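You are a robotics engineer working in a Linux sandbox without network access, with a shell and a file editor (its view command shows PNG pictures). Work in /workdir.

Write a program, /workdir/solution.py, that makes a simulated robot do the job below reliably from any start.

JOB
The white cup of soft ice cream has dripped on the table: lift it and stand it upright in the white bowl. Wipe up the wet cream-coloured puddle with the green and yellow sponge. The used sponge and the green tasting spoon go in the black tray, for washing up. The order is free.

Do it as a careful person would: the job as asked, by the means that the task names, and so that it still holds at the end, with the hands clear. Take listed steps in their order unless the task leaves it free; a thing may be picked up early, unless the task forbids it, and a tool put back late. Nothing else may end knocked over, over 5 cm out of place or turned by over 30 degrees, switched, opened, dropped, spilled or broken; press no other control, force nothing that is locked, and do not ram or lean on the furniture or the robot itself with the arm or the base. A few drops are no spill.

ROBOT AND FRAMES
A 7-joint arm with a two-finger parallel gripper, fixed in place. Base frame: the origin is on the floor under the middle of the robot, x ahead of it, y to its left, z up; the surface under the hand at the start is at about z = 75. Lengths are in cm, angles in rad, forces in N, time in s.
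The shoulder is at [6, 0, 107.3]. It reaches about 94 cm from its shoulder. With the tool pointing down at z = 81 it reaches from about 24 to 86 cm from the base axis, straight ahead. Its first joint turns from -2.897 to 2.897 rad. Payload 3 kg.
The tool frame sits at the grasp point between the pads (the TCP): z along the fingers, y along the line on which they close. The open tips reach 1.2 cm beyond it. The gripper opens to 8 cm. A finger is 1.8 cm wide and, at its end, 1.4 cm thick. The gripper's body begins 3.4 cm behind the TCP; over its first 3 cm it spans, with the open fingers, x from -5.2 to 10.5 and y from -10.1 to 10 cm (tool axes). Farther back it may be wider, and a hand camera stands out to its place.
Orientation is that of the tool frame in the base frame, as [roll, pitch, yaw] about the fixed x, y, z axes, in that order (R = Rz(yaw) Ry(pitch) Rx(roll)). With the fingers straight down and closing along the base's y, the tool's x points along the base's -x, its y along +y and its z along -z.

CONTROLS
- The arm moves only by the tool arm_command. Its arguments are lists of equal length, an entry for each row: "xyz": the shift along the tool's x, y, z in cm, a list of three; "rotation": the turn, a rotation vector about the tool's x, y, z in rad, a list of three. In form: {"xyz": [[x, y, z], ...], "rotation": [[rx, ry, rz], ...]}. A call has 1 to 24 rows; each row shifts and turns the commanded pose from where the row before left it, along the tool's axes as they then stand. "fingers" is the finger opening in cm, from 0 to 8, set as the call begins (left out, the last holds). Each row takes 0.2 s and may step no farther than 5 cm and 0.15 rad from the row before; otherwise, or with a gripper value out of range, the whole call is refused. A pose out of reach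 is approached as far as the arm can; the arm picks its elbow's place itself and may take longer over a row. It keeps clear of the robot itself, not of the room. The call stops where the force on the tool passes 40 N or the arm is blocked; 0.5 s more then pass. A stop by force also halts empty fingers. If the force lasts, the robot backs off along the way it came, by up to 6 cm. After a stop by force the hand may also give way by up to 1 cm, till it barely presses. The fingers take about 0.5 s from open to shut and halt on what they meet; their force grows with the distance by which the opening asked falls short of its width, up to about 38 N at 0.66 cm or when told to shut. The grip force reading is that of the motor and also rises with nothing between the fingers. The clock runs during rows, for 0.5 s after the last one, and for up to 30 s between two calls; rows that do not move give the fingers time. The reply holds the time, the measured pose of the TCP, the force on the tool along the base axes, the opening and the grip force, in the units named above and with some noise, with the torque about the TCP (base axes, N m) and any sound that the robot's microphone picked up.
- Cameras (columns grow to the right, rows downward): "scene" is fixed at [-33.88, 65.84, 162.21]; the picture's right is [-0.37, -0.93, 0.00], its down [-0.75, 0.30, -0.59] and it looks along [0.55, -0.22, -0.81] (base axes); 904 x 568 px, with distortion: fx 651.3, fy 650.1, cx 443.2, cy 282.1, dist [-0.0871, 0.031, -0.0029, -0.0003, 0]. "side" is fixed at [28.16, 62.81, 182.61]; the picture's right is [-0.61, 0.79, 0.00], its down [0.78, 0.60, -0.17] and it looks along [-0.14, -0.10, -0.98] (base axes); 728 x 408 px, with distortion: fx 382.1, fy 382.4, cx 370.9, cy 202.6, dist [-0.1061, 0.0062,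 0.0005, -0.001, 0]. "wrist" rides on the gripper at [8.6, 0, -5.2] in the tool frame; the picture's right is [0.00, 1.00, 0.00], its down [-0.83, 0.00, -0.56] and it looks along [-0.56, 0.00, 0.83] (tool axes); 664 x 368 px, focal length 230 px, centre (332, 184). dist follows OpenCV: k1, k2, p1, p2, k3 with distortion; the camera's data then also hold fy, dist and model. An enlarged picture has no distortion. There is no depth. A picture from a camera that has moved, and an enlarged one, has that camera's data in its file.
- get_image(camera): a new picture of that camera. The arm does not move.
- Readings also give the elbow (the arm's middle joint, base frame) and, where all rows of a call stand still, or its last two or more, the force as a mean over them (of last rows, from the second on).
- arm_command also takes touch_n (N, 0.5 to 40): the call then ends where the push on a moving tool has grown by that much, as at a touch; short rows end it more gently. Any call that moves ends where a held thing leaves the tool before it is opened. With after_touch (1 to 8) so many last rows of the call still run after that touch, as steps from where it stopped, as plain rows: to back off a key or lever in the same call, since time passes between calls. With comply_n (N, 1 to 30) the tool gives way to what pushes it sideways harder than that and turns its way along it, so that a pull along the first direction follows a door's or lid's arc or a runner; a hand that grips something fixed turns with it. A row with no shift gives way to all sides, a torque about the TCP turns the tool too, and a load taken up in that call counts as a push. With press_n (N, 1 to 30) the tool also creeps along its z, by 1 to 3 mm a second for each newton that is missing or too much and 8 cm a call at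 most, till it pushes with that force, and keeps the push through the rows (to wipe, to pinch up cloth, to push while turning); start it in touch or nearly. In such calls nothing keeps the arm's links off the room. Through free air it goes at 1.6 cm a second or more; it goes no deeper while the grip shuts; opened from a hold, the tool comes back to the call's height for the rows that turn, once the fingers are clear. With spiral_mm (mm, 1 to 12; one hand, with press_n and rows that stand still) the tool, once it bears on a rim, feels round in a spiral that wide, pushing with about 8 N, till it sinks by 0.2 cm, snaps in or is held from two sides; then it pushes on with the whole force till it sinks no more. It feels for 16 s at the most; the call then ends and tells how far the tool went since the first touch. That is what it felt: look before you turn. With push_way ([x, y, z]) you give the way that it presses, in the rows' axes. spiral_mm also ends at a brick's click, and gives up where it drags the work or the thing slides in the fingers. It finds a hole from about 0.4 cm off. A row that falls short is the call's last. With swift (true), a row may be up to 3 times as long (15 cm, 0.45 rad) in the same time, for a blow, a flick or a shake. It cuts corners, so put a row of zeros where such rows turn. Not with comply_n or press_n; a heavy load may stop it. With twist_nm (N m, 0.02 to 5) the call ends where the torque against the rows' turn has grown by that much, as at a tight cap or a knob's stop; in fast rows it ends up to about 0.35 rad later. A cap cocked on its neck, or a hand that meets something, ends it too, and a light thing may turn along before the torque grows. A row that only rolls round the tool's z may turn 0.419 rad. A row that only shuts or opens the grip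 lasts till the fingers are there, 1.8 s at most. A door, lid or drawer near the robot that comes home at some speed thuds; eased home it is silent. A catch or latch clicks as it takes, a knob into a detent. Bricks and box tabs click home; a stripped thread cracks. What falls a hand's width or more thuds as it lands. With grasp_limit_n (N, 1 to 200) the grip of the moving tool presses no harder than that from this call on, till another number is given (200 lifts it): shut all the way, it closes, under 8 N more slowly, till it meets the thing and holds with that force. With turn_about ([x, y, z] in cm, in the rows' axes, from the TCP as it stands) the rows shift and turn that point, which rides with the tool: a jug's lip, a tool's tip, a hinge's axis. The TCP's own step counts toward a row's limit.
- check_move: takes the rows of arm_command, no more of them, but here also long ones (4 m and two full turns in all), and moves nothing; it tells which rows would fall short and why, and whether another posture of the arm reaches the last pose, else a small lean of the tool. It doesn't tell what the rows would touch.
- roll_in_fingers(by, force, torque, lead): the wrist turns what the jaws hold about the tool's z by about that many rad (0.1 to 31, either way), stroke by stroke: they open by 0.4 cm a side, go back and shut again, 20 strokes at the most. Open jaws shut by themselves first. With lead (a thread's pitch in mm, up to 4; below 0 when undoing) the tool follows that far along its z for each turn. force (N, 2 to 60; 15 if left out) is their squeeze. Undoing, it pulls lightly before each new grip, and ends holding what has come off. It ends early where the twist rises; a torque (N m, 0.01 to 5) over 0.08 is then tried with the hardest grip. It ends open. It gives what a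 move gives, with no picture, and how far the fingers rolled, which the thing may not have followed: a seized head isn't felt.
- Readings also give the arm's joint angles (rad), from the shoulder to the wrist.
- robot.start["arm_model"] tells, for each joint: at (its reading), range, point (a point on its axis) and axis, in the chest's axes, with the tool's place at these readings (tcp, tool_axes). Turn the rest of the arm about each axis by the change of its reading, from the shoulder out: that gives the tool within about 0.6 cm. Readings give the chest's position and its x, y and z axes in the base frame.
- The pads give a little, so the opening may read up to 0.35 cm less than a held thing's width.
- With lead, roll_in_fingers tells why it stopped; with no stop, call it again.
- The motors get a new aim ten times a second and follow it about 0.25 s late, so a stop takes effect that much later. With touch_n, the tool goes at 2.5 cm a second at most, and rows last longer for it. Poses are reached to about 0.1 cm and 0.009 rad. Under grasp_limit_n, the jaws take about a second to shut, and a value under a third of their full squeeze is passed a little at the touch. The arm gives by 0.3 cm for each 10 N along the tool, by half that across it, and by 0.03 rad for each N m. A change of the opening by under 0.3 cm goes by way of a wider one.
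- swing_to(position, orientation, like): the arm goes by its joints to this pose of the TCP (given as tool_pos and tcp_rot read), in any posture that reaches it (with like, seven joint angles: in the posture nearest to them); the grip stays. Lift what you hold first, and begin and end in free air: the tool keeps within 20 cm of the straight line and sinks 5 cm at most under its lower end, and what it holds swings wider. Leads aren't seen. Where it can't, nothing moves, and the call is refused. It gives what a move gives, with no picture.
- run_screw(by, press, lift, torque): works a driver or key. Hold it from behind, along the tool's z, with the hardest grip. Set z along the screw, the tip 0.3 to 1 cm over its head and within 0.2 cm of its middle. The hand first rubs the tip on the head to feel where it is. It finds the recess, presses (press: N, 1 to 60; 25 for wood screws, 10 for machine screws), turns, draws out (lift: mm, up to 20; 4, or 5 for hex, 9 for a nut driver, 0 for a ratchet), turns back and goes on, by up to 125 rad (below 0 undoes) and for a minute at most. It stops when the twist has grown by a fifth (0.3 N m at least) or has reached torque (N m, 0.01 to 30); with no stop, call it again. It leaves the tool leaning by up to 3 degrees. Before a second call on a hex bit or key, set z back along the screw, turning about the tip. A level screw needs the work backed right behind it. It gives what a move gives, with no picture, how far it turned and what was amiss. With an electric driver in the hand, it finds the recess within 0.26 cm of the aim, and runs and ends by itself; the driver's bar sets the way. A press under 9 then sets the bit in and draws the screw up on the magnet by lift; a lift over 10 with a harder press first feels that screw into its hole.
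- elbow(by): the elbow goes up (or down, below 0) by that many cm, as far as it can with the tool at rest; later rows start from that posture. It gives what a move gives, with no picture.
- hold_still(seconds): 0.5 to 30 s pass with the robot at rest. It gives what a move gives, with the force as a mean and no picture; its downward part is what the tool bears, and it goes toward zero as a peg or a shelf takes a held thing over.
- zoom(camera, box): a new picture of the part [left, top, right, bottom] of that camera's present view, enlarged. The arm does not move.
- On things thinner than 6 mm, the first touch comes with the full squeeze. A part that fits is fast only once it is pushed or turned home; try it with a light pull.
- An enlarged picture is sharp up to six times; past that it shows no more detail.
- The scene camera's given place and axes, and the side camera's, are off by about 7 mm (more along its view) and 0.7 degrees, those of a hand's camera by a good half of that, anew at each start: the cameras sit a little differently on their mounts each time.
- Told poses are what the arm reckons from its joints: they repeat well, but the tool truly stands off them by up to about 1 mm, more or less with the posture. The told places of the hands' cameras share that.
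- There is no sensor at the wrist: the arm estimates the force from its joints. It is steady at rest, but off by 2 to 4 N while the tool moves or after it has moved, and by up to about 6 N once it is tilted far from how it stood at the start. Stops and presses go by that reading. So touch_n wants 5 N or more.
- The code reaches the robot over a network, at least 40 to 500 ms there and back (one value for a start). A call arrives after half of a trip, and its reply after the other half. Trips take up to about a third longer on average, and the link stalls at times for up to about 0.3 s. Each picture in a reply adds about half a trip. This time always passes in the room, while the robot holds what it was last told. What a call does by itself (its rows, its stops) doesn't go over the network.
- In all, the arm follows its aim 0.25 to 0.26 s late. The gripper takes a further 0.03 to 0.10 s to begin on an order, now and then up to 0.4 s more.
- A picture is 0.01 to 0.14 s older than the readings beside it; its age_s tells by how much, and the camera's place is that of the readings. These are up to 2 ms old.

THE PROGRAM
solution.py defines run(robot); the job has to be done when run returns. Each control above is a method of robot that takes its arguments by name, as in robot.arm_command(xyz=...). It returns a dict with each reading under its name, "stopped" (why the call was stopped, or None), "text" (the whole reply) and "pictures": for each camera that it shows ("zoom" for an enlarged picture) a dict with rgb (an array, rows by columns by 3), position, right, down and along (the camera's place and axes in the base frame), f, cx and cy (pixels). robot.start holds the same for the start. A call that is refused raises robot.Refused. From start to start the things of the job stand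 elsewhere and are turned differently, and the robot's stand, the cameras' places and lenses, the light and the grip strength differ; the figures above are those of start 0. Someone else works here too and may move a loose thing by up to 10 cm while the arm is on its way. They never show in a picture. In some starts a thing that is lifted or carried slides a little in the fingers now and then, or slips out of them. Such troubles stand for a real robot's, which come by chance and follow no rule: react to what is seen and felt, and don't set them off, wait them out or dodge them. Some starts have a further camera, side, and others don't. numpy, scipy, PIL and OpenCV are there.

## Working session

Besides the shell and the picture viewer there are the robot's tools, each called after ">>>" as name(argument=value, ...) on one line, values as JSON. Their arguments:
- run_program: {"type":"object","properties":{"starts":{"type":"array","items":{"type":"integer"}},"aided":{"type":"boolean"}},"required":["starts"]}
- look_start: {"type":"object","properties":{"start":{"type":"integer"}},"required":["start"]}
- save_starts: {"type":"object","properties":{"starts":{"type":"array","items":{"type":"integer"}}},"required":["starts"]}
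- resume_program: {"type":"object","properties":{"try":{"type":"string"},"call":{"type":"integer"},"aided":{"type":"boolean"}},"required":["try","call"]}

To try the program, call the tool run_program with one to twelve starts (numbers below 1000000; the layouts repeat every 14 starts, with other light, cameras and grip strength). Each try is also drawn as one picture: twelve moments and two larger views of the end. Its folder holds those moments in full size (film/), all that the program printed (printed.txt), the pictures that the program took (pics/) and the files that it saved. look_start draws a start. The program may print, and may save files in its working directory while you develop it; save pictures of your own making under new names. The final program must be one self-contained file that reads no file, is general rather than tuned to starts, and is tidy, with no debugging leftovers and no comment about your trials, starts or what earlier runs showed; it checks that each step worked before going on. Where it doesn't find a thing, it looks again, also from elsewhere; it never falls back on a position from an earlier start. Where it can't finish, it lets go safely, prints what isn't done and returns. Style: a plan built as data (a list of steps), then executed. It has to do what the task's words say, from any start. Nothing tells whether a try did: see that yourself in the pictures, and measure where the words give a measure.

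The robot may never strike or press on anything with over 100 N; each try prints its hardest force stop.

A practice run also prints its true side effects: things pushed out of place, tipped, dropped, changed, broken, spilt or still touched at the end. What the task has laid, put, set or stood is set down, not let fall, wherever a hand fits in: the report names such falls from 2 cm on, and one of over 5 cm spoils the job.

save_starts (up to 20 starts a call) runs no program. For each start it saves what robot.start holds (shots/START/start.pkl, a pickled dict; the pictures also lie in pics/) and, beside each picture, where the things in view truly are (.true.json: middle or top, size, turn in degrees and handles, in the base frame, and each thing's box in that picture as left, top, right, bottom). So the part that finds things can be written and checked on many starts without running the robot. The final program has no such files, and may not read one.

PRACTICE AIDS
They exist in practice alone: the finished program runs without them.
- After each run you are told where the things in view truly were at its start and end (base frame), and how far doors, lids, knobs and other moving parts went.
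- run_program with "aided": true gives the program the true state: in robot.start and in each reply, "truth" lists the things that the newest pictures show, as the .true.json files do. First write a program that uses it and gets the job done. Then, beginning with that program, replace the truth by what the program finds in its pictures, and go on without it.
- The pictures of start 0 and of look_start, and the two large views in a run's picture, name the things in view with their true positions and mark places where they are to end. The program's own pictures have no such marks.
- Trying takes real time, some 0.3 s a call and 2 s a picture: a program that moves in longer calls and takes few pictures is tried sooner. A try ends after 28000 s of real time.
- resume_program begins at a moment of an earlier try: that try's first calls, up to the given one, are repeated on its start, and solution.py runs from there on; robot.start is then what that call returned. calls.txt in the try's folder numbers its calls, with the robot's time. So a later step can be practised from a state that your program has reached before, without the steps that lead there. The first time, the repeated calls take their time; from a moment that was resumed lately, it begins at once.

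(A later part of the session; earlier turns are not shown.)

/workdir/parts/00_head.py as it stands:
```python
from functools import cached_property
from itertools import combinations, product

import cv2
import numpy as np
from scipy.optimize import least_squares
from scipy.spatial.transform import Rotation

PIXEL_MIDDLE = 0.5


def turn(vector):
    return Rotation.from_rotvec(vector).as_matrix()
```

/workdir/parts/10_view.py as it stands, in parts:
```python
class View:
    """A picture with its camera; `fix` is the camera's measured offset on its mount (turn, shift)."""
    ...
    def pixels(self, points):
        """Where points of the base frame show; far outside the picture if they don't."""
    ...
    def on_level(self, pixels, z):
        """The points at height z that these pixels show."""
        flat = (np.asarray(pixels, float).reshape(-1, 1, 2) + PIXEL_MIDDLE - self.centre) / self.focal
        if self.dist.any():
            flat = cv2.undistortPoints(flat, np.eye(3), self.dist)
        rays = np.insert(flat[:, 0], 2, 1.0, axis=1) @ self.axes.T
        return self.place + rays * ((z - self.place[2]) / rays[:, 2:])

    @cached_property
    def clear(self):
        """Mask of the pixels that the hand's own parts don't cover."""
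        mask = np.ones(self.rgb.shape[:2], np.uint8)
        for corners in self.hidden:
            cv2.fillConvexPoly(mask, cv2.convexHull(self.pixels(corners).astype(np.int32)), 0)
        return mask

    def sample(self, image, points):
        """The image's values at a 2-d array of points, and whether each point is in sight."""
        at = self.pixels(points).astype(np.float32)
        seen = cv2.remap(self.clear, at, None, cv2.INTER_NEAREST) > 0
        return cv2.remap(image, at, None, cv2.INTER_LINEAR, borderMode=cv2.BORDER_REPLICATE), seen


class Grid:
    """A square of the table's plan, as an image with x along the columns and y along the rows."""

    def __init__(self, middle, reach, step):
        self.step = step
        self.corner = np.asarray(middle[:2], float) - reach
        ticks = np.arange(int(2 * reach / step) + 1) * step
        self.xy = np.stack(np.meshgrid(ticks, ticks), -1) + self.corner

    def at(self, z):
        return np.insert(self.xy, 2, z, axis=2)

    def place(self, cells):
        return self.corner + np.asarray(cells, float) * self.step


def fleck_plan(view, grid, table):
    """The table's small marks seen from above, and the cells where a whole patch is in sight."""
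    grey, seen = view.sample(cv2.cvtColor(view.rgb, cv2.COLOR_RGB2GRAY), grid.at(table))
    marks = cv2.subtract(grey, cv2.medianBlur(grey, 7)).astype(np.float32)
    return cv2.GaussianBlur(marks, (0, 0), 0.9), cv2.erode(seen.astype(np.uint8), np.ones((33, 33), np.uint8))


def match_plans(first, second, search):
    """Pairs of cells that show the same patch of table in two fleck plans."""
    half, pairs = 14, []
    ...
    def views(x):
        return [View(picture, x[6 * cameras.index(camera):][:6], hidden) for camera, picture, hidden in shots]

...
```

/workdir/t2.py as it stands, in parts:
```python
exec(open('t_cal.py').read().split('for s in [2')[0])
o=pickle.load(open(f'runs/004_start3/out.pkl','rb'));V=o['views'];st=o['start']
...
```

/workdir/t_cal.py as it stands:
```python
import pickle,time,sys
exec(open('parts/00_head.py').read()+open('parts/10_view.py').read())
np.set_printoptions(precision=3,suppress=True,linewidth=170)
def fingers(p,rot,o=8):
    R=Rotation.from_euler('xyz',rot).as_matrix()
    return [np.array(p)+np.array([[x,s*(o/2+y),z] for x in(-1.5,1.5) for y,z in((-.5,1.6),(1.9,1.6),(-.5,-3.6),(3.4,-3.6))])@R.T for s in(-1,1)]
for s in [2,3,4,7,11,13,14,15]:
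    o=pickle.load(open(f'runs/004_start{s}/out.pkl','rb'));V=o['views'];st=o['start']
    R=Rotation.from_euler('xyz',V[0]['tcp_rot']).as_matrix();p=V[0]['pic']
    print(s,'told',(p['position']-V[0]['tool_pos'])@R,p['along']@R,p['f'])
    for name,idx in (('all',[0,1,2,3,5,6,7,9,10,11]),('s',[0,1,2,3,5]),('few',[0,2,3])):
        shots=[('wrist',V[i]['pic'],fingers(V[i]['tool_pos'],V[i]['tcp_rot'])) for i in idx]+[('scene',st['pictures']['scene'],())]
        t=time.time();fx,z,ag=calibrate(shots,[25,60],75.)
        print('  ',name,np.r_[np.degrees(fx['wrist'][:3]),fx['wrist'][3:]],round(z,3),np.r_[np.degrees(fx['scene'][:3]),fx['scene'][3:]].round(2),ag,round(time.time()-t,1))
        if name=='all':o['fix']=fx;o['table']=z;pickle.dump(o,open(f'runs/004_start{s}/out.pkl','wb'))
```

View /workdir/v/a.png

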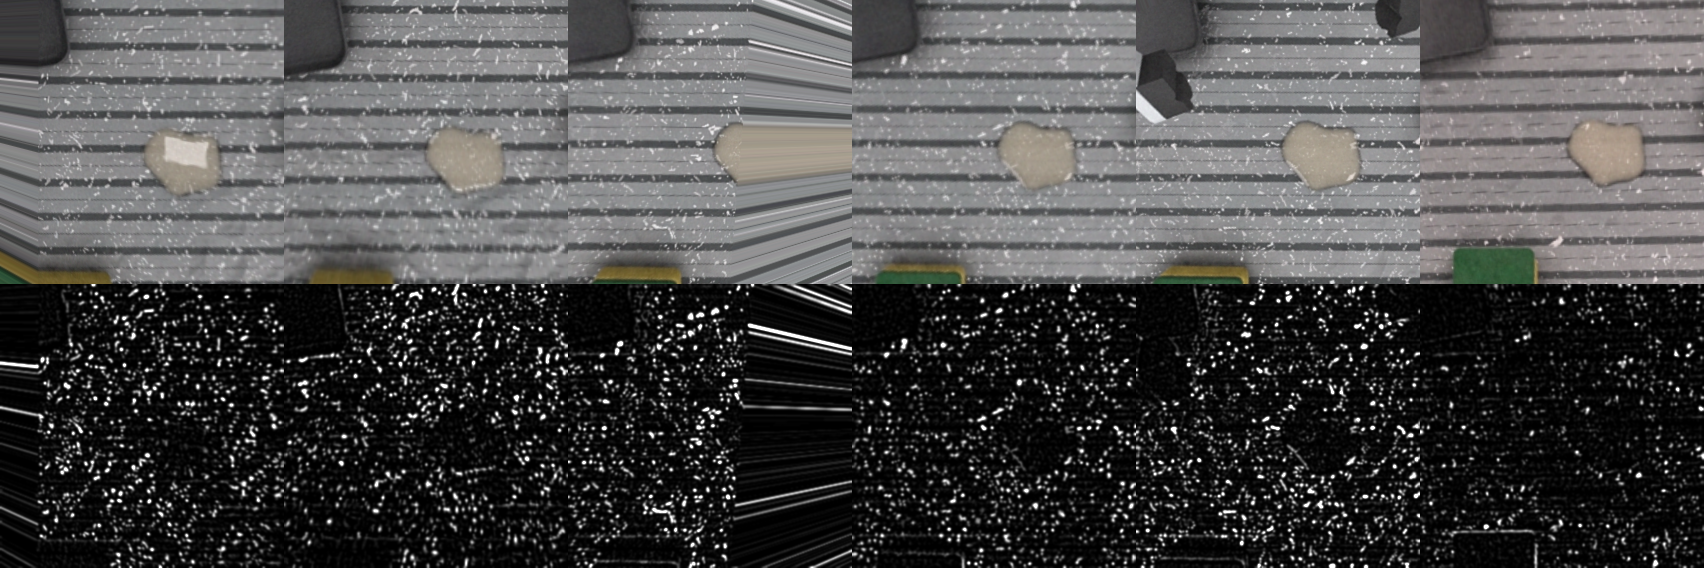

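```bash
cd /workdir; python3 - <<'E'
s=open('parts/10_view.py').read()
s=s[:s.index('def fleck_plan')]
s+='''def grain_of(view, middle, table):
    """The direction, in the table's plane, that crosses the stripes of its pattern."""
    grey, seen = view.sample(cv2.cvtColor(view.rgb, cv2.COLOR_RGB2GRAY), Grid(middle, 30, 0.2).at(table))
    dy, dx = np.gradient(cv2.GaussianBlur(grey.astype(np.float32), (0, 0), 1.5))
    doubled = ((dx + 1j * dy) ** 2)[seen]
    mean = doubled.sum()
    for width in (0.8, 0.3, 0.2):
        mean = doubled[np.abs(np.angle(doubled * np.conj(mean))) < width].sum()
    return np.array([np.cos(np.angle(mean) / 2), np.sin(np.angle(mean) / 2), 0.0])


def stripe_matches(views, middle, table, across, search):
    """Pixels of two views that lie on the same stripe: (first view, second view, pixels, pixels) by pair."""
    step, half = 0.06, 60
    reach = int(search / step)
    along = np.cross(across, UP)
    ticks = np.arange(-42, 42, step)
    lanes = np.arange(-48, 48, 0.25).reshape(-1, 16)
    origin = np.r_[middle[:2], table]
    points = origin + lanes.reshape(-1, 1, 1) * along + ticks[:, None] * across
    profiles = []
    for view in views:
        grey, seen = view.sample(cv2.cvtColor(view.rgb, cv2.COLOR_RGB2GRAY).astype(np.float32), points)
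        profiles.append((np.median(grey.reshape(*lanes.shape, -1), axis=1), seen.reshape(*lanes.shape, -1).all(1)))
    links = []
    for i, j in combinations(range(len(views)), 2):
        (first, first_seen), (second, second_seen), pairs = profiles[i], profiles[j], []
        for lane, k in product(range(len(lanes)), range(half + reach, len(ticks) - half - reach, 2 * half)):
            wide = slice(k - half - reach, k + half + reach)
            if not (first_seen[lane, wide].all() and second_seen[lane, wide].all()):
                continue
            score = cv2.matchTemplate(second[lane, wide], first[lane, k - half:k + half], cv2.TM_CCOEFF_NORMED).ravel()
            best = score.argmax()
            if score[best] > 0.85 and 0 < best < 2 * reach:
                left, peak, right = score[best - 1:best + 2]
                shift = best - reach + 0.5 * (left - right) / (left + right - 2 * peak - 1e-9)
                point = origin + lanes[lane].mean() * along + ticks[k] * across
                pairs.append([point, point + shift * step * across])
        if len(pairs) >= 5:
            pairs = np.array(pairs)
            links.append((i, j, views[i].pixels(pairs[:, 0]), views[j].pixels(pairs[:, 1])))
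    return links


def calibrate(views, middle, table):
    """Fit the hand camera's offset and the table's height so that all views agree on the table's stripes.

    Returns the offset, the height and the number of matches that agree with them.
    """
    spread = np.array([0.01, 0.01, 0.01, 0.5, 0.5, 0.5, TABLE_DOUBT])
    across = grain_of(views[-1], middle, table)

    def refit(x):
        return [View(view.picture, x[:6], view.hidden) for view in views]

    def gaps(x):
        now, z = refit(x), table + x[6]
        return np.concatenate([[]] + [(now[i].on_level(a, z) - now[j].on_level(b, z)) @ across for i, j, a, b in links])

    def misfit(x):
        gap = gaps(x) / 0.08
        softened = np.sign(gap) * np.sqrt(np.log1p(gap * gap))
        return np.r_[softened * np.sqrt(60 / max(len(gap), 60)), x / spread]

    x = np.zeros(7)
    for search in (2.0, 0.5):
        links = stripe_matches(refit(x), middle, table + x[6], across, search)
        x = least_squares(misfit, x, x_scale=spread, diff_step=None, max_nfev=40).x
    return x[:6], table + x[6], int(np.sum(np.abs(gaps(x)) < 0.12)),len(gaps(x)),np.median(np.abs(gaps(x)))


'''
open('parts/10_view.py','w').write(s)
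h=open('parts/00_head.py').read().replace("PIXEL_MIDDLE = 0.5","PIXEL_MIDDLE = 0.5\nTABLE_DOUBT = 1.0\nUP = np.array([0.0, 0.0, 1.0])")
open('parts/00_head.py','w').write(h)
t=open('t_cal.py').read()
t=t[:t.index("    print(s,'told'")]+'''    print(s)
    for name,idx in (('all',[0,1,2,3,5,6,7,9,10,11]),('s  ',[0,1,2,3,5]),('few',[0,1,2,3])):
        vs=[View(V[i]['pic'],hidden=fingers(V[i]['tool_pos'],V[i]['tcp_rot'])) for i in idx]
        t=time.time();fx,z,*ag=calibrate(vs,[25,60],75.)
        print('  ',name,np.r_[np.degrees(fx[:3]),fx[3:]],round(z,3),np.array(ag),round(time.time()-t,1))
        if name=='all':o['fix']={'wrist':fx,'scene':np.zeros(6)};o['table']=z;pickle.dump(o,open(f'runs/004_start{s}/out.pkl','wb'))
'''
open('t_cal.py','w').write(t)
E
python3 t_cal.py
```

```text
2
   all [-0.225 -0.025 -0.88  -0.665 -0.149 -0.244] 74.755 [1404.    1508.       0.034] 2.9
   s   [-0.204 -0.153 -0.771 -0.606 -0.084 -0.331] 74.841 [481.    496.      0.025] 1.1
   few [-0.216 -0.215 -0.67  -0.589 -0.003 -0.32 ] 75.037 [291.    300.      0.023] 0.8
3
   all [ 0.003  0.272  0.204 -0.721 -0.014  0.55 ] 74.895 [1171.    1219.       0.025] 2.8
   s   [-0.087  0.148  0.38  -0.692 -0.024  0.489] 75.011 [500.    518.      0.031] 1.1
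   few [-0.076  0.221  0.294 -0.748 -0.173  0.366] 74.668 [337.    344.      0.022] 0.8
4
   all [ 0.217  0.331 -0.219 -0.378  0.04  -1.195] 74.794 [1349.    1427.       0.031] 2.6
   s   [ 0.24   0.335 -0.301 -0.349  0.033 -1.187] 74.737 [495.    510.      0.027] 1.0
   few [ 0.207  0.277 -0.237 -0.3    0.179 -1.01 ] 75.126 [293.    309.      0.023] 0.8
7
   all [ 0.175 -0.042  0.11  -0.174 -0.383 -0.365] 74.986 [1307.    1343.       0.021] 3.0
   s   [ 0.185  0.017  0.025 -0.183 -0.383 -0.265] 74.966 [544.    555.      0.026] 1.2
   few [ 0.195  0.003  0.047 -0.165 -0.285 -0.183] 75.155 [326.    335.      0.019] 0.8
11
   all [-0.348  0.101  0.312  0.167 -0.241 -1.223] 74.886 [1467.   1515.      0.03] 2.9
   s   [-0.329  0.093  0.252  0.2   -0.226 -1.185] 74.884 [569.    582.      0.024] 1.1
   few [-0.423  0.028  0.292  0.263 -0.109 -0.919] 75.319 [324.    329.      0.025] 0.8
13
   all [0.223 0.278 0.036 0.525 0.144 0.262] 74.956 [1396.    1443.       0.022] 3.1
   s   [0.266 0.293 0.021 0.515 0.159 0.249] 74.918 [474.    491.      0.022] 1.1
   few [0.273 0.257 0.037 0.548 0.231 0.318] 75.052 [306.   320.     0.02] 1.0
14
   all [ 0.142 -0.242  0.21  -0.093 -0.017  0.185] 75.011 [1358.    1396.       0.022] 3.0
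   s   [ 0.149 -0.241  0.276 -0.128 -0.014  0.108] 75.013 [555.    561.      0.021] 1.2
   few [ 0.141 -0.269  0.301 -0.104  0.044  0.181] 75.149 [354.    358.      0.023] 0.9
15
   all [ 0.028  0.198  0.305 -0.551 -0.001 -0.502] 74.793 [1434.    1496.       0.034] 2.7
   s   [ 0.051  0.145  0.404 -0.546  0.073 -0.553] 74.887 [521.    540.      0.018] 1.0
   few [ 0.043  0.134  0.432 -0.546  0.101 -0.544] 74.966 [327.    341.      0.019] 0.8
```

```bash
cd /workdir
cat > t3.py <<'E'
exec(open('t_cal.py').read().split('for s in [2')[0])
np.set_printoptions(precision=2)
def stats(v,T,tag):
    im,seen=v.sample(v.rgb,Grid([27,60],25,.3).at(75.));px=im[seen].astype(float);g=px.mean(1)
    lo,hi=np.percentile(g,[40,75]);w=np.median(px[(g>=lo)&(g<=hi)],0)
    out=f'{tag} w{w.astype(int)}'
    for n,dz,r in (('small white ice cream cup',3,1.5),('sundae bowl',1.,2),('sponge',1.6,1.5),('serving tray',0,4),('tasting spoon',.2,.2)):
        c=np.array(T[n]['centre'])
        im,seen=v.sample(v.rgb,Grid(c,r,r/6).at(c[2]+dz))
        if seen.mean()<.5:out+=' '*24;continue
        R,G,B=np.median(im[seen],0)/w
        out+=f' |{n.split()[-1][:4]} L{G:.2f} y{(min(R,G)-B)/G:+.2f} g{(G-R)/G:+.2f}'
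    print(out)
for s in [2,3,7,11,13,15]:
    o=pickle.load(open(f'runs/004_start{s}/out.pkl','rb'));V=o['views']
    T={t['name']:t for t in o['start']['truth']}
    T['tasting spoon']=min([t for t in o['start']['truth'] if t['name']=='tasting spoon'],key=lambda t:t['centre'][0])
    for i in (0,3,4):stats(View(V[i]['pic'],o['fix'][V[i]['cam']],fingers(V[i]['tool_pos'],V[i]['tcp_rot'])),T,f"{s:2} {V[i]['cam']}")
E
python3 t3.py
cat > t2.py <<'E'
exec(open('t_cal.py').read().split('for s in [2')[0])
rows=[]
for s in [2,3,11]:
  o=pickle.load(open(f'runs/004_start{s}/out.pkl','rb'));V=o['views'];row=[]
  for i in (1,3,4):
    v=View(V[i]['pic'],o['fix'][V[i]['cam']],fingers(V[i]['tool_pos'],V[i]['tcp_rot']))
    im,seen=v.sample(v.rgb,Grid([27,60],25,.3).at(75.));px=im[seen].astype(float);g=px.mean(1)
    lo,hi=np.percentile(g,[40,75]);w=np.median(px[(g>=lo)&(g<=hi)],0)
    R,G,B=cv2.split(cv2.GaussianBlur(v.rgb.astype(np.float32),(0,0),1)/w.astype(np.float32))
    y=(np.minimum(R,G)-B)/(G+.05);gr=(G-np.maximum(R,B))/(G+.05)
    vis=np.dstack([G*80*v.clear,gr*600,y*1400]).clip(0,255).astype(np.uint8)
    row.append(cv2.resize(vis,(580,330)))
  rows.append(np.hstack(row))
cv2.imwrite('v/a.png',np.vstack(rows))
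E
python3 t2.py
```

```text
 2 wrist w[211 208 202] |cup L1.22 y+0.03 g+0.01 |bowl L1.22 y+0.00 g+0.01 |spon L0.63 y-0.06 g+0.38 |tray L0.48 y-0.02 g-0.01 |spoo L1.17 y-0.00 g+0.11
 2 wrist w[216 212 207] |cup L1.20 y+0.00 g+0.01 |bowl L1.20 y-0.04 g+0.02 |spon L0.63 y-0.06 g+0.41 |tray L0.48 y-0.02 g-0.01                        
 2 scene w[150 145 139] |cup L1.14 y+0.11 g-0.08 |bowl L1.42 y+0.03 g-0.03 |spon L0.68 y-0.06 g+0.38 |tray L0.52 y-0.02 g-0.02 |spoo L0.94 y+0.01 g+0.09
 3 wrist w[133 133 134] |cup L1.42 y+0.13 g-0.07 |bowl L1.26 y+0.04 g-0.04 |spon L0.65 y-0.06 g+0.40                         |spoo L1.17 y+0.02 g+0.32
 3 wrist w[140 140 141]                         |bowl L1.31 y+0.04 g-0.03 |spon L0.62 y-0.08 g+0.44 |tray L0.44 y-0.01 g+0.00 |spoo L1.26 y+0.01 g+0.26
 3 scene w[146 139 139] |cup L1.32 y+0.14 g-0.08 |bowl L1.33 y+0.04 g-0.03 |spon L0.63 y-0.09 g+0.43 |tray L0.53 y-0.01 g-0.02 |spoo L1.22 y+0.00 g+0.24
 7 wrist w[168 170 173] |cup L1.27 y+0.12 g-0.08 |bowl L1.15 y+0.04 g-0.03                                                 |spoo L1.28 y+0.00 g+0.23
 7 wrist w[185 186 190] |cup L1.34 y+0.12 g-0.02 |bowl L1.26 y+0.05 g-0.03 |spon L0.64 y-0.08 g+0.42 |tray L0.44 y-0.03 g-0.01 |spoo L1.29 y+0.01 g+0.28
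 7 scene w[165 167 172] |cup L1.44 y+0.11 g-0.05 |bowl L1.28 y+0.04 g-0.04 |spon L0.66 y-0.06 g+0.39 |tray L0.44 y-0.02 g-0.01 |spoo L0.93 y-0.01 g+0.09
11 wrist w[146 152 150] |cup L1.32 y+0.12 g-0.08 |bowl L1.18 y+0.03 g-0.03                                                 |spoo L1.20 y+0.02 g+0.21
11 wrist w[142 149 146] |cup L1.39 y+0.13 g-0.08 |bowl L1.32 y+0.03 g-0.04 |spon L0.65 y-0.07 g+0.42                         |spoo L1.26 y+0.03 g+0.26
11 scene w[143 138 129] |cup L1.28 y+0.12 g-0.07 |bowl L1.26 y+0.04 g-0.03 |spon L0.67 y-0.06 g+0.42 |tray L0.65 y+0.00 g-0.03 |spoo L0.76 y+0.02 g+0.01
13 wrist w[143 142 147] |cup L1.18 y+0.13 g-0.09 |bowl L1.24 y+0.04 g-0.04 |spon L0.59 y-0.08 g+0.43 |tray L0.44 y-0.04 g-0.03 |spoo L1.37 y+0.02 g+0.21
13 wrist w[146 144 149] |cup L1.24 y+0.13 g-0.08 |bowl L1.41 y+0.03 g-0.03 |spon L0.61 y-0.09 g+0.44 |tray L0.44 y-0.03 g+0.01                        
13 scene w[136 132 135] |cup L1.28 y+0.07 g-0.06 |bowl L1.23 y+0.03 g-0.04 |spon L0.64 y-0.05 g+0.39 |tray L0.50 y-0.01 g-0.01 |spoo L0.85 y+0.00 g+0.10
15 wrist w[149 152 161] |cup L1.33 y+0.12 g-0.07 |bowl L1.18 y+0.04 g-0.04                         |tray L0.49 y-0.03 g-0.02 |spoo L1.45 y+0.11 g-0.05
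15 wrist w[161 164 173]                         |bowl L1.32 y+0.03 g-0.03 |spon L0.67 y-0.09 g+0.43 |tray L0.47 y-0.03 g-0.01 |spoo L1.26 y+0.01 g+0.27
15 scene w[154 156 162] |cup L1.33 y+0.12 g-0.08 |bowl L1.36 y+0.03 g-0.04 |spon L0.72 y-0.06 g+0.34 |tray L0.53 y-0.02 g-0.00 |spoo L1.19 y+0.01 g+0.24
```

View /workdir/v/a.png

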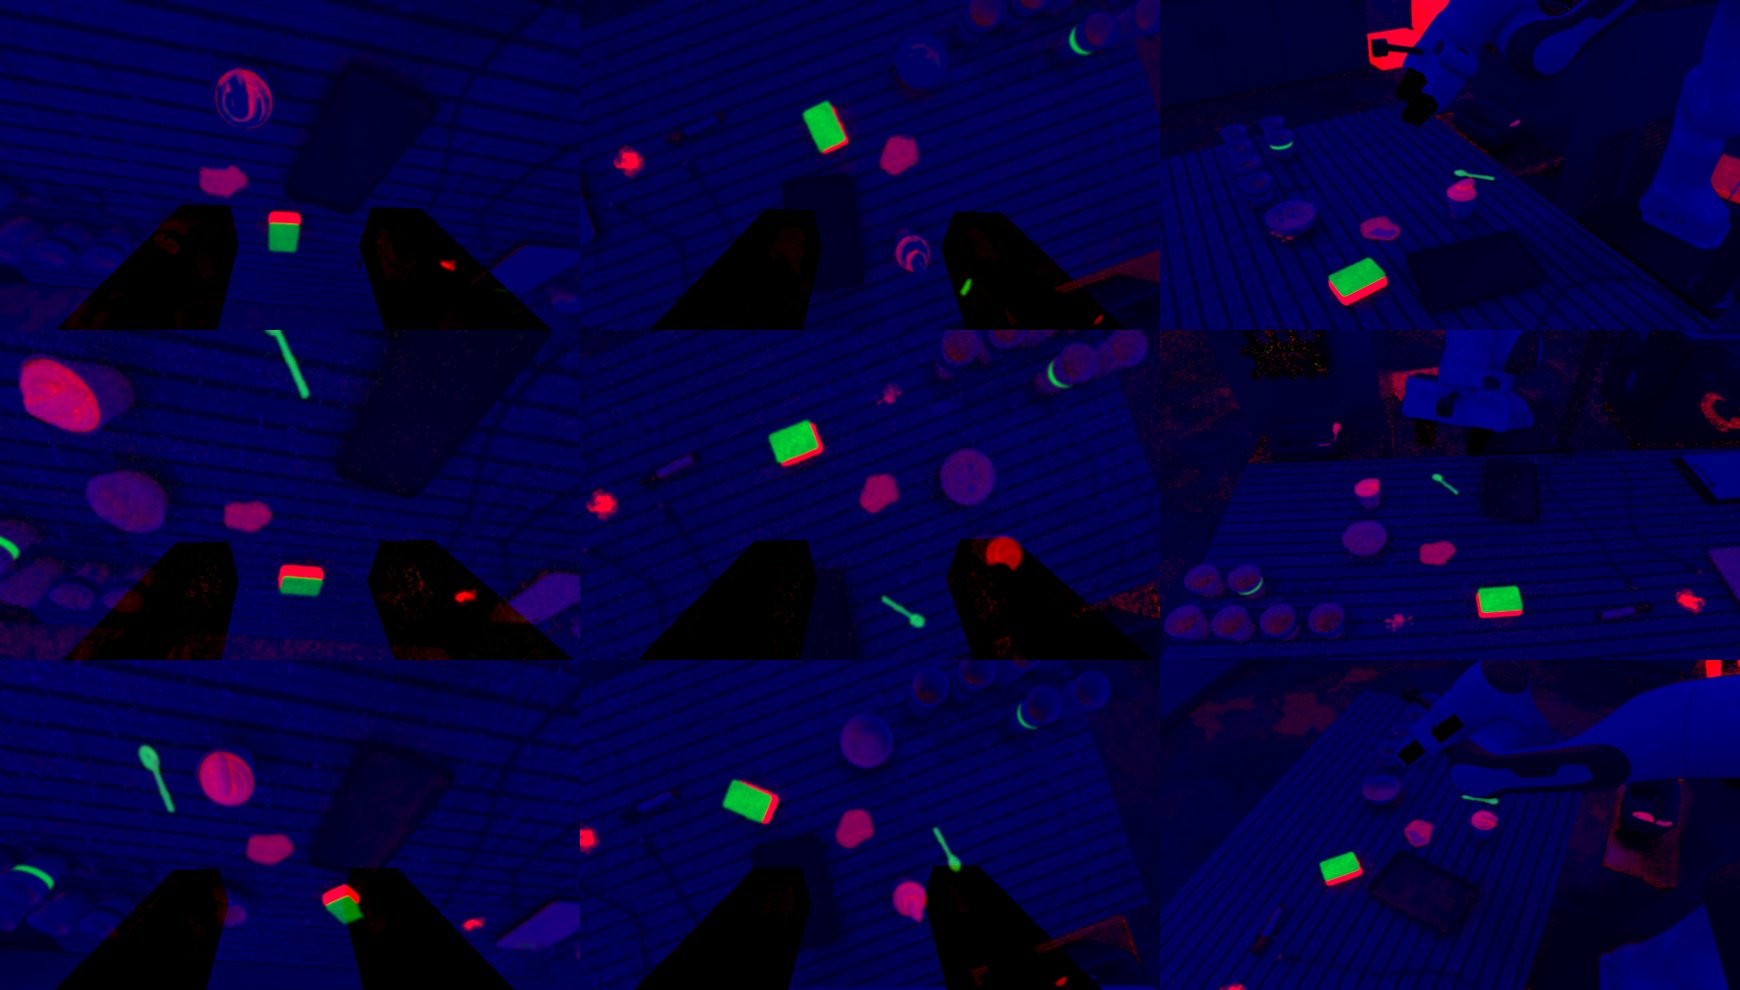

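```bash
cd /workdir; cat > parts/00_head.py <<'E'
"""Stand the ice cream cup in the bowl, wipe up the puddle, and put sponge and spoon in the tray.

Lengths are in cm, angles in rad, forces in N, all in the robot's base frame.
"""
from dataclasses import dataclass
from functools import cached_property
from itertools import combinations, product

import cv2
import numpy as np
from scipy.optimize import least_squares
from scipy.spatial.transform import Rotation

# The things of the job. Heights count from a thing's foot.
TABLE_HEIGHT = 75.0
CUP_RADIUS, CUP_RIM, CUP_TOP = 3.42, 7.1, 10.8
BOWL_RADIUS, BOWL_RIM, BOWL_FLOOR = 5.4, 4.5, 1.0
SPONGE_SIZE = (9.0, 6.0, 3.2)
SPOON_SIZE = (10.8, 2.5, 0.5)
TRAY_SIZE = (25.0, 16.0, 1.6)

PIXEL_MIDDLE = 0.5
UP = np.array([0.0, 0.0, 1.0])


def turn(vector):
    return Rotation.from_rotvec(vector).as_matrix()


def heading(angle):
    """The level unit vector at this angle."""
    return np.array([np.cos(angle), np.sin(angle), 0.0])


def wrapped(angle):
    return (angle + np.pi) % (2 * np.pi) - np.pi


def apart(a, b):
    """The distance of two points in plan."""
    return float(np.hypot(a[0] - b[0], a[1] - b[1]))


def ramp(value, low, high):
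    """-1 below low, +1 above high."""
    return np.clip(2 * (value - low) / (high - low) - 1, -1, 1).astype(np.float32)


E
python3 - <<'E'
s=open('parts/10_view.py').read()
s=s.replace('''    def sample(self''','''    @cached_property
    def tones(self):
        """Red, green and blue as shares of the table's own grey, which takes out exposure and colour cast."""
        rgb = cv2.GaussianBlur(self.rgb.astype(np.float32), (0, 0), 0.8)
        below = self.on_level(self.centre if self.axes[2, 2] < -0.3 else self.centre * 0, TABLE_HEIGHT)[0]
        plan, seen = self.sample(rgb, Grid(below, 35, 0.35).at(TABLE_HEIGHT))
        pixels = plan[seen] if seen.sum() > 200 else rgb.reshape(-1, 3)
        grey = pixels.mean(1)
        low, high = np.percentile(grey, [45, 75])
        return cv2.split(rgb / np.maximum(np.median(pixels[(grey >= low) & (grey <= high)], 0), 1))

    @cached_property
    def warmth(self):
        red, green, blue = self.tones
        return ((red + green) / 2 - blue) / (green + 0.05)

    @cached_property
    def cream(self):
        """From -1 to 1, like the masks below; a burnt-out pixel may be cream."""
        light = ramp(self.tones[1], 0.55, 0.75)
        cream = np.minimum.reduce([ramp(self.warmth, 0.07, 0.12), ramp(-self.warmth, -0.45, -0.3), -self.green, light])
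        return np.where(self.rgb[..., 1] > 246, np.maximum(cream, 0.2), cream).astype(np.float32)

    @cached_property
    def green(self):
        red, green, blue = self.tones
        return ramp((green - np.maximum(red, blue)) / (green + 0.1), 0.04, 0.16)

    @cached_property
    def green_or_yellow(self):
        red, green, blue = self.tones
        return ramp((green - blue) / (green + 0.1), 0.14, 0.26)

    @cached_property
    def white(self):
        plain = cv2.morphologyEx(self.tones[1], cv2.MORPH_OPEN, np.ones((5, 5), np.uint8))
        return np.minimum(ramp(plain + 3 * self.warmth, 1.03, 1.2), ramp(-self.warmth, -0.15, -0.1))

    @cached_property
    def dark(self):
        return np.minimum(ramp(-self.tones[1], -0.85, -0.65), -self.green)

    def sample(self''')
s=s.replace("TABLE_DOUBT","1.0").replace(",len(gaps(x)),np.median(np.abs(gaps(x)))","")
open('parts/10_view.py','w').write(s)
E
cat > parts/20_find.py <<'E'
@dataclass
class Thing:
    """Where a thing is: the middle of its foot and the way it points."""
    at: np.ndarray
    yaw: float = 0.0
    radius: float = 0.0
    points: np.ndarray = None


def evidence(views, mask, grid, z):
    """A mask's mean over the views that see each cell of the plan at height z; 0 where none does."""
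    total, count = 0, 0
    for view in views:
        values, seen = view.sample(getattr(view, mask), grid.at(z))
        total, count = total + values * seen, count + seen
    return (total / np.maximum(count, 1)).astype(np.float32)


def disc(radius, grid):
    size = 2 * int(round(radius / grid.step)) + 1
    return cv2.getStructuringElement(cv2.MORPH_ELLIPSE, (size, size))


def local(points, at, yaw):
    """Points in plan, along and across a thing."""
    offset = np.asarray(points)[..., :2] - at[:2]
    return offset @ heading(yaw)[:2], offset @ heading(yaw + np.pi / 2)[:2]


def fit_outline(plan, grid, size, margin, yaws):
    """For each cell, how well a box (with no yaws, a disc) there is filled and has a clear margin, and its yaw."""
    cells = Grid((0, 0), grid.step * int((np.hypot(*size[:2]) / 2 + margin[1]) / grid.step + 1), grid.step).xy
    scores = []
    for yaw in yaws or [0.0]:
        along, across = np.abs(local(cells, np.zeros(2), yaw))
        out = np.maximum(along - size[0] / 2, across - size[1] / 2) if yaws else np.hypot(along, across) - size[0] / 2
        inside, around = out < 0, (out > margin[0]) & (out < margin[1])
        kernel = inside / inside.sum() - around / around.sum()
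        scores.append(cv2.filter2D(plan, -1, kernel.astype(np.float32) / 2, borderType=cv2.BORDER_CONSTANT))
    return np.max(scores, 0), np.array(yaws or [0.0])[np.argmax(scores, 0)]


def peaks(score, grid, least, most=4):
    """The places of a score's highest separate peaks."""
    score = score.copy()
    for _ in range(most):
        _, best, _, cell = cv2.minMaxLoc(score)
        if best < least:
            return
        yield grid.place(cell)
        cv2.circle(score, cell, int(4 / grid.step), -1, -1)


def blobs(mask, grid):
    """The points in plan of each connected part of a mask, largest first."""
    count, labels, stats, _ = cv2.connectedComponentsWithStats(mask.astype(np.uint8))
    order = sorted(range(1, count), key=lambda k: -stats[k, cv2.CC_STAT_AREA])
    return [grid.xy[labels == k] for k in order[:12]]


def polar(view, image, middle, z, radii, angles):
    rays = np.stack([np.cos(angles), np.sin(angles), 0 * angles], -1)
    return view.sample(image, np.r_[middle[:2], z] + rays[:, None] * radii[:, None])


def fit_rim(view, middle, z, radius, thin, slack=0.2):
    """A level rim near a guess: a thin light ring, or else a light disc's edge.

    Returns its middle, its radius and the share of the circle along which it shows.
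    """
    angles, step = np.linspace(0, 2 * np.pi, 90, endpoint=False), 0.025
    rows = np.arange(len(angles))
    for reach, play in ((1.0, slack), (0.25, 0.1), (0.08, 0.04)):
        radii = radius + np.arange(-100, 101) * step
        light, seen = polar(view, view.tones[1] + 2 * view.warmth * (not thin), middle, z, radii, angles)
        light = cv2.GaussianBlur(light, (0, 0), sigmaX=2, sigmaY=0.1)
        inner, outer = np.roll(light, 9 if thin else 5, 1), np.roll(light, -9 if thin else -5, 1)
        edge = (np.clip(light - inner, -0.1, 0.25) + np.clip(light - outer, -0.1, 0.15)) if thin else inner - outer
        edge = np.tanh(edge / 0.3) * seen
        shifts = np.linspace(-reach, reach, 17)
        tries = np.array(list(product(shifts, shifts, np.linspace(-play, play, 7))))
        columns = 100 + np.rint(tries @ [np.cos(angles), np.sin(angles), 1 + 0 * angles] / step).astype(int)
        best = edge[rows, columns].sum(1).argmax()
        middle, radius = middle[:2] + tries[best, :2], radius + tries[best, 2]
    near = edge[rows[:, None], columns[best][:, None] + np.arange(-5, 6)].max(1)
    return middle, radius, float(np.mean(near > 0.25))


def find_cup(views, near, reach, table):
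    """The cup of ice cream: a cream disc inside a thin white rim. Its yaw is the side where the swirl juts out."""
    grid = Grid(near, reach + 6, 0.3)
    score, _ = fit_outline(evidence(views, "cream", grid, table + CUP_RIM + 0.9), grid, (5.4, 5.4), (1.2, 2.4), None)
    found = []
    for guess in peaks(score, grid, 0.3):
        view = steepest(views, guess, table + CUP_RIM)
        middle, radius, share = fit_rim(view, guess, table + CUP_RIM, CUP_RADIUS, thin=True)
        if DBG:print('cup',guess,middle,round(radius,2),round(share,2),round(score.max(),2))
        if share > 0.55:
            found.append((share, Thing(np.r_[middle, table], swirl_side(view, middle, table + CUP_RIM), radius)))
    return max(found, key=lambda pair: pair[0])[1] if found else None


def swirl_side(view, middle, z):
    """The direction in which the ice cream covers the rim and the dark gap inside it, seen from above."""
    angles = np.linspace(0, 2 * np.pi, 72, endpoint=False)
    light, _ = polar(view, view.tones[1], middle, z, CUP_RADIUS + np.linspace(-0.45, 0.3, 16), angles)
    warmth, _ = polar(view, view.warmth, middle, z, CUP_RADIUS + np.linspace(-0.05, 0.3, 8), angles)
    covered = light.min(1) + 4 * warmth.mean(1)
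    return angles[np.argmax(sum(np.roll(covered, k) for k in range(-2, 3)))]


def steepest(views, at, z):
    """The view that has this place in sight from most nearly straight above."""
    def merit(view):
        ray = view.place - np.r_[at[:2], z]
        seen = view.sample(view.clear, Grid(at, 4, 1).at(z))[1]
        return ray[2] / np.linalg.norm(ray) + 2 * seen.mean()
    return max(views, key=merit)


def find_bowl(views, near, reach, table):
    """The bowl: a white disc with a round edge of the bowl's size."""
    grid = Grid(near, reach + 8, 0.3)
    width = 2 * BOWL_RADIUS - 0.6
    score, _ = fit_outline(evidence(views, "white", grid, table + BOWL_RIM), grid, (width, width), (0.7, 2.0), None)
    found = []
    for guess in peaks(score, grid, 0.3):
        middle, radius, share = fit_rim(steepest(views, guess, table), guess, table + BOWL_RIM, BOWL_RADIUS, thin=False)
        if DBG:print('bowl',guess,middle,round(radius,2),round(share,2),round(score.max(),2))
        if share > 0.6:
            found.append((share, Thing(np.r_[middle, table], 0.0, radius)))
    return max(found, key=lambda pair: pair[0])[1] if found else None


def find_tray(views, near, reach, table):
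    """The tray: a dark box of the tray's size, with lighter table around it."""
    size = (TRAY_SIZE[0] - 0.5, TRAY_SIZE[1] - 0.5)
    yaws = list(np.radians(np.arange(0, 180, 6)))
    for grid, margin in ((Grid(near, reach + 18, 0.6), (0.3, 2.5)), (None, (0.0, 1.5))):
        grid = grid or Grid(middle, 20, 0.25)
        score, yaw = fit_outline(evidence(views, "dark", grid, table + 1.2), grid, size, margin, yaws)
        _, best, _, cell = cv2.minMaxLoc(score)
        middle, yaws = grid.place(cell), list(yaw[cell[::-1]] + np.radians(np.arange(-5, 6)))
    if DBG:print('tray',middle,best)
    return Thing(np.r_[middle, table], np.mean(yaws)) if best > 0.45 else None


def box_of(points):
    """The middle, length, width and yaw of the smallest box around points in plan."""
    middle, (length, width), degrees = cv2.minAreaRect(points.astype(np.float32))
    if length < width:
        length, width, degrees = width, length, degrees + 90
    return np.array(middle, float), length, width, np.radians(degrees)


def find_sponge(views, near, reach, table):
    """The sponge: a block that is green or yellow from its foot to its top."""
    grid = Grid(near, reach + 7, 0.1 if reach < 20 else 0.2)
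    foot, top = (evidence(views, "green_or_yellow", grid, table + z) > 0 for z in (0.3, SPONGE_SIZE[2] - 0.1))
    for points in blobs(cv2.morphologyEx((foot & top).astype(np.uint8), cv2.MORPH_OPEN, disc(1.4, grid)), grid):
        middle, length, width, yaw = box_of(points)
        filled = len(points) * grid.step ** 2 / (length * width + 1e-6)
        if DBG:print('sponge',middle,round(length,2),round(width,2),round(filled,2))
        if abs(length - SPONGE_SIZE[0]) < 1.2 and abs(width - SPONGE_SIZE[1]) < 1.0 and filled > 0.8:
            return Thing(np.r_[middle, table], yaw)
    return None


def find_spoon(views, near, reach, table):
    """The green spoon: straight, with a thin handle and a wider head, to which its yaw points."""
    grid = Grid(near, reach + 7, 0.08 if reach < 20 else 0.15)
    green = (evidence(views, "green", grid, table + 0.35) > 0).astype(np.uint8)
    green &= 1 - cv2.dilate(cv2.erode(green, disc(1.9, grid)), disc(2.3, grid))
    for points in blobs(cv2.morphologyEx(green, cv2.MORPH_CLOSE, disc(0.25, grid)), grid):
        if len(points) * grid.step ** 2 < 5:
            break
        axis = np.linalg.eigh(np.cov(points.T))[1][:, 1]
        along, across = local(points, points.mean(0), np.arctan2(axis[1], axis[0]))
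        low, high = along.min(), along.max()
        ends = [np.ptp(across[along < low + 3]), np.ptp(across[along > high - 3])]
        if DBG:print('spoon',points.mean(0),round(high-low,2),np.array(ends),round(np.ptp(across),2))
        if abs(high - low - SPOON_SIZE[0]) < 1.3 and np.ptp(across) < 3.4 and min(ends) < 0.72 * max(ends):
            axis, middle = axis * np.sign(ends[1] - ends[0]), points.mean(0) + axis * (low + high) / 2
            return Thing(np.r_[middle, table], np.arctan2(axis[1], axis[0]))
    return None


def find_puddle(views, near, reach, table):
    """The puddle: the largest solid cream patch that lies flat on the table; a dry stain is small and patchy."""
    grid = Grid(near, reach + 6, 0.15)
    cream = (evidence(views, "cream", grid, table + 0.1) > 0.25).astype(np.uint8)
    outlines, _ = cv2.findContours(cream, cv2.RETR_EXTERNAL, cv2.CHAIN_APPROX_NONE)
    cv2.drawContours(cream, outlines, -1, 1, -1)
    for points in blobs(cv2.morphologyEx(cream, cv2.MORPH_OPEN, disc(0.6, grid)), grid):
        middle, radius = cv2.minEnclosingCircle(points.astype(np.float32))
        if DBG:print('puddle',np.array(middle),round(radius,2),round(len(points) * grid.step ** 2,1))
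        if len(points) * grid.step ** 2 > 14 and radius < 8:
            return Thing(np.r_[middle, table], 0.0, radius, points)
    return None


E
cat > t_find.py <<'E'
import pickle,time,sys
exec(''.join(open('parts/'+f).read() for f in ('00_head.py','10_view.py','20_find.py')))
DBG=len(sys.argv)>1
np.set_printoptions(precision=2,suppress=True,linewidth=190)
def fingers(p,rot,o=8):
    R=Rotation.from_euler('xyz',rot).as_matrix()
    return [np.array(p)+np.array([[x,s*(o/2+y),z] for x in(-1.2,1.2) for y,z in((-.3,1.5),(1.7,1.5),(-.3,-3.6),(3.0,-3.6))])@R.T for s in(-1,1)]
N={'cup':'small white ice cream cup','bowl':'sundae bowl','spoon':'tasting spoon','sponge':'sponge','tray':'serving tray','puddle':None}
def truth(st):
    T={t['name']:t for t in st['truth']}
    T['tasting spoon']=min([t for t in st['truth'] if t['name']=='tasting spoon'],key=lambda t:t['centre'][0]);return T
def err(k,f,T):
    if f is None:return f'{k} NONE'
    if k=='puddle':return f'{k} {f.at[:2].round(1)} r{f.radius:.1f}'
    t=T[N[k]];e=f.at[:2]-t['centre'][:2];y=np.degrees(f.yaw)
    if k=='sponge':
        c=np.array(t['corners'])[:,:2];d=[c[1]-c[0],c[2]-c[1]];d=max(d,key=np.linalg.norm);y=(y-np.degrees(np.arctan2(d[1],d[0]))+90)%180-90
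    elif k=='tray':y=(y-t['yaw'])%180-90
    else:y=(y-t['yaw']+180)%360-180
    return f'{k} {e[0]:+.2f} {e[1]:+.2f}'+(f' y{y:.0f}' if k!='bowl' else '')+(f' r{f.radius:.2f}' if f.radius else '')
if __name__=='__main__':
  for s in [int(a) for a in sys.argv[1:]] or [2,3,4,7,11,13,14,15]:
    o=pickle.load(open(f'runs/004_start{s}/out.pkl','rb'));V=o['views'];T=truth(o['start'])
    mk=lambda v:View(v['pic'],o['fix']['wrist'],fingers(v['tool_pos'],v['tcp_rot']))
    vs=[mk(V[i]) for i in (0,1,2,3,5)];t=time.time()
    print(s,'survey',' | '.join(err(k,globals()['find_'+k](vs,[27,60],45,75.),T) for k in N),round(time.time()-t,1))
    print(s,'close ',' | '.join(err(k,globals()['find_'+k]([mk([v for v in V if v['tag']==(N[k] or 's4')][0])],T[N[k]]['centre'] if N[k] else [30,62],12,75.),T) for k in N))
    print(s,'scene ',' | '.join(err(k,globals()['find_'+k]([View(o['start']['pictures']['scene'])],[27,60],45,75.),T) for k in N))
E
python3 t_find.py
```

```text
2 survey cup -0.09 +0.13 y-14 r3.59 | bowl -0.17 +0.22 r5.58 | spoon -0.23 +0.30 y-1 | sponge -0.13 -0.01 y-0 | tray -0.50 +0.65 y0 | puddle [34.6 64.4] r4.5 0.9
2 close  cup -0.01 +0.10 y-169 r3.57 | bowl -0.13 +0.25 r5.55 | spoon -0.01 +0.13 y0 | sponge -0.25 +0.19 y-0 | tray -0.25 +0.25 y1 | puddle [34.7 63.7] r4.4
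2 scene  cup +0.91 +0.92 y-124 r3.54 | bowl +0.96 +0.87 r5.50 | spoon +0.70 +1.43 y-3 | sponge +0.71 +0.83 y-0 | tray NONE | puddle [39.5 40.4] r5.2
3 survey cup +0.12 -0.17 y-11 r3.59 | bowl -0.05 -0.14 r5.55 | spoon -0.07 -0.24 y-1 | sponge +0.10 -0.40 y-1 | tray NONE | puddle [29.8 63.8] r4.4 0.8
3 close  cup -0.07 -0.17 y-171 r3.57 | bowl -0.06 -0.15 r5.52 | spoon NONE | sponge +0.00 -0.20 y-1 | tray -0.25 +0.15 y0 | puddle [29.8 63.7] r4.5
3 scene  cup +0.13 -1.28 y-126 r3.57 | bowl +0.26 -1.06 r5.51 | spoon +0.16 -0.68 y-3 | sponge +0.70 -0.70 y-1 | tray +1.15 +2.25 y3 | puddle [30.4 63.4] r4.5
4 survey cup +0.15 +0.08 y-144 r3.64 | bowl +0.02 +0.19 r5.55 | spoon -0.07 +0.08 y0 | sponge +0.13 -0.11 y1 | tray -0.20 +0.05 y1 | puddle [29.8 64.3] r4.4 0.7
4 close  cup -0.01 +0.17 y-169 r3.54 | bowl +0.03 +0.23 r5.50 | spoon NONE | sponge -0.01 +0.16 y1 | tray +0.00 -0.40 y1 | puddle [29.8 64.2] r4.4
4 scene  cup +0.08 +0.99 y26 r3.61 | bowl -0.39 +1.47 r5.62 | spoon +0.14 +1.12 y1 | sponge -0.32 +0.52 y1 | tray -0.45 +2.15 y1 | puddle [29.8 65.4] r4.5
7 survey cup +0.11 -0.02 y-79 r3.59 | bowl -0.02 +0.08 r5.57 | spoon +0.02 +0.01 y1 | sponge +0.18 +0.01 y-0 | tray -0.70 -0.15 y1 | puddle [29.8 64.1] r4.4 0.8
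7 close  cup -0.02 -0.04 y-164 r3.57 | bowl +0.01 +0.04 r5.55 | spoon NONE | sponge -0.02 +0.03 y1 | tray -0.25 +0.25 y1 | puddle [29.8 64. ] r4.4
7 scene  cup +0.42 +0.04 y-154 r3.61 | bowl +0.13 +0.23 r5.62 | spoon +0.59 +0.00 y0 | sponge +0.09 +0.03 y0 | tray NONE | puddle [30.2 64.4] r4.6
11 survey cup -0.05 +0.09 y-4 r3.61 | bowl -0.04 +0.13 r5.55 | spoon -0.11 +0.00 y1 | sponge +0.05 +0.05 y-1 | tray -0.70 +0.45 y0 | puddle [24.8 64.2] r4.6 0.7
11 close  cup -0.04 +0.03 y-169 r3.57 | bowl -0.09 +0.13 r5.53 | spoon -0.02 +0.11 y-0 | sponge -0.10 +0.05 y0 | tray -0.25 +0.25 y-1 | puddle [24.9 64.1] r4.6
11 scene  cup +1.27 -0.16 y-139 r3.59 | bowl +0.92 -0.44 r5.50 | spoon +1.17 -0.21 y2 | sponge +0.95 -0.85 y-1 | tray NONE | puddle [26.  63.8] r4.5
13 survey cup -0.17 +0.18 y-168 r3.57 | bowl +0.00 +0.19 r5.57 | spoon -0.02 +0.03 y1 | sponge +0.01 +0.02 y1 | tray NONE | puddle [34.8 64.4] r4.4 0.9
13 close  cup -0.09 +0.15 y-168 r3.60 | bowl -0.07 +0.21 r5.55 | spoon -0.08 +0.13 y-0 | sponge -0.08 +0.17 y1 | tray +0.25 +1.00 y0 | puddle [17.6 54.1] r4.9
13 scene  cup +0.47 -3.54 y-53 r3.61 | bowl +0.71 -2.79 r5.62 | spoon +1.04 -4.24 y-0 | sponge +0.17 -3.05 y0 | tray NONE | puddle [35.7 60.9] r4.5
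14 survey cup +0.18 -0.11 y-122 r3.59 | bowl +0.22 +0.10 r5.57 | spoon +0.21 -0.01 y-1 | sponge +0.37 -0.01 y0 | tray NONE | puddle [30.1 64.1] r4.4 0.9
14 close  cup +0.21 +0.02 y-167 r3.57 | bowl +0.18 +0.05 r5.55 | spoon +0.12 +0.05 y-0 | sponge +0.15 +0.02 y0 | tray +0.50 +0.85 y0 | puddle [30.1 63.9] r4.5
14 scene  cup -0.27 -0.12 y138 r3.63 | bowl -0.36 +0.10 r5.57 | spoon -0.54 -0.16 y-2 | sponge -0.71 -0.06 y1 | tray -2.05 +5.95 y87 | puddle [36.2 48.5] r4.8
15 survey cup +0.01 +0.11 y-38 r3.55 | bowl -0.05 +0.15 r5.53 | spoon NONE | sponge +0.18 +0.02 y0 | tray -0.35 +0.05 y-1 | puddle [29.8 64.2] r4.4 0.8
15 close  cup -0.04 +0.16 y-168 r3.57 | bowl -0.05 +0.14 r5.51 | spoon NONE | sponge -0.11 +0.14 y1 | tray +0.00 -0.25 y-1 | puddle [29.8 64.2] r4.4
15 scene  cup -0.20 +0.62 y172 r3.52 | bowl -0.24 +0.46 r5.48 | spoon -0.21 +0.77 y-1 | sponge +0.20 +0.50 y1 | tray -0.60 -1.50 y-1 | puddle [34.  43.9] r5.0
```

```bash
cd /workdir; python3 t_find.py 3 15 | grep -E "^(spoon|tray)"; cat > t2.py <<'E'
from t_find import *
import t_find
rows=[]
for s in [3,13,14]:
    o=pickle.load(open(f'runs/004_start{s}/out.pkl','rb'));V=o['views'];T=truth(o['start'])
    mk=lambda v:View(v['pic'],o['fix']['wrist'],fingers(v['tool_pos'],v['tcp_rot']))
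    vs=[mk(V[i]) for i in (0,1,2,3,5)];g=Grid([20,50],40,.25);sv=View(o['start']['pictures']['scene'])
    e=[evidence(vs,'dark',g,76.2),evidence([sv],'dark',g,76.2),evidence([mk(V[9])],'green',Grid(T['tasting spoon']['centre'],8,.05),75.35)]
    row=[np.dstack([(x*127+128).astype(np.uint8)]*3) for x in e]+[cv2.resize(V[9]['pic']['rgb'][...,::-1],(580,321))]
    rows.append(np.hstack(row))
cv2.imwrite('v/a.png',np.vstack(rows))
E
python3 t2.py
```

```text
spoon [26.68 36.73] 11.28 [2.76 1.26] 2.76
tray [ 6.2  41.55] 0.40678948163986206
tray [ 6.55 41.55] 0.5262280702590942
spoon [26.85 36.33] 11.44 [2.91 1.34] 2.91
tray [ 7.95 43.65] 0.45442110300064087
tray [18.35 48.85] 0.536338210105896
tray [18.7  48.55] 0.6336657404899597
spoon [46.71 50.23] 11.06 [2.76 1.39] 2.76
tray [18.1 47.3] 0.4613262712955475
```

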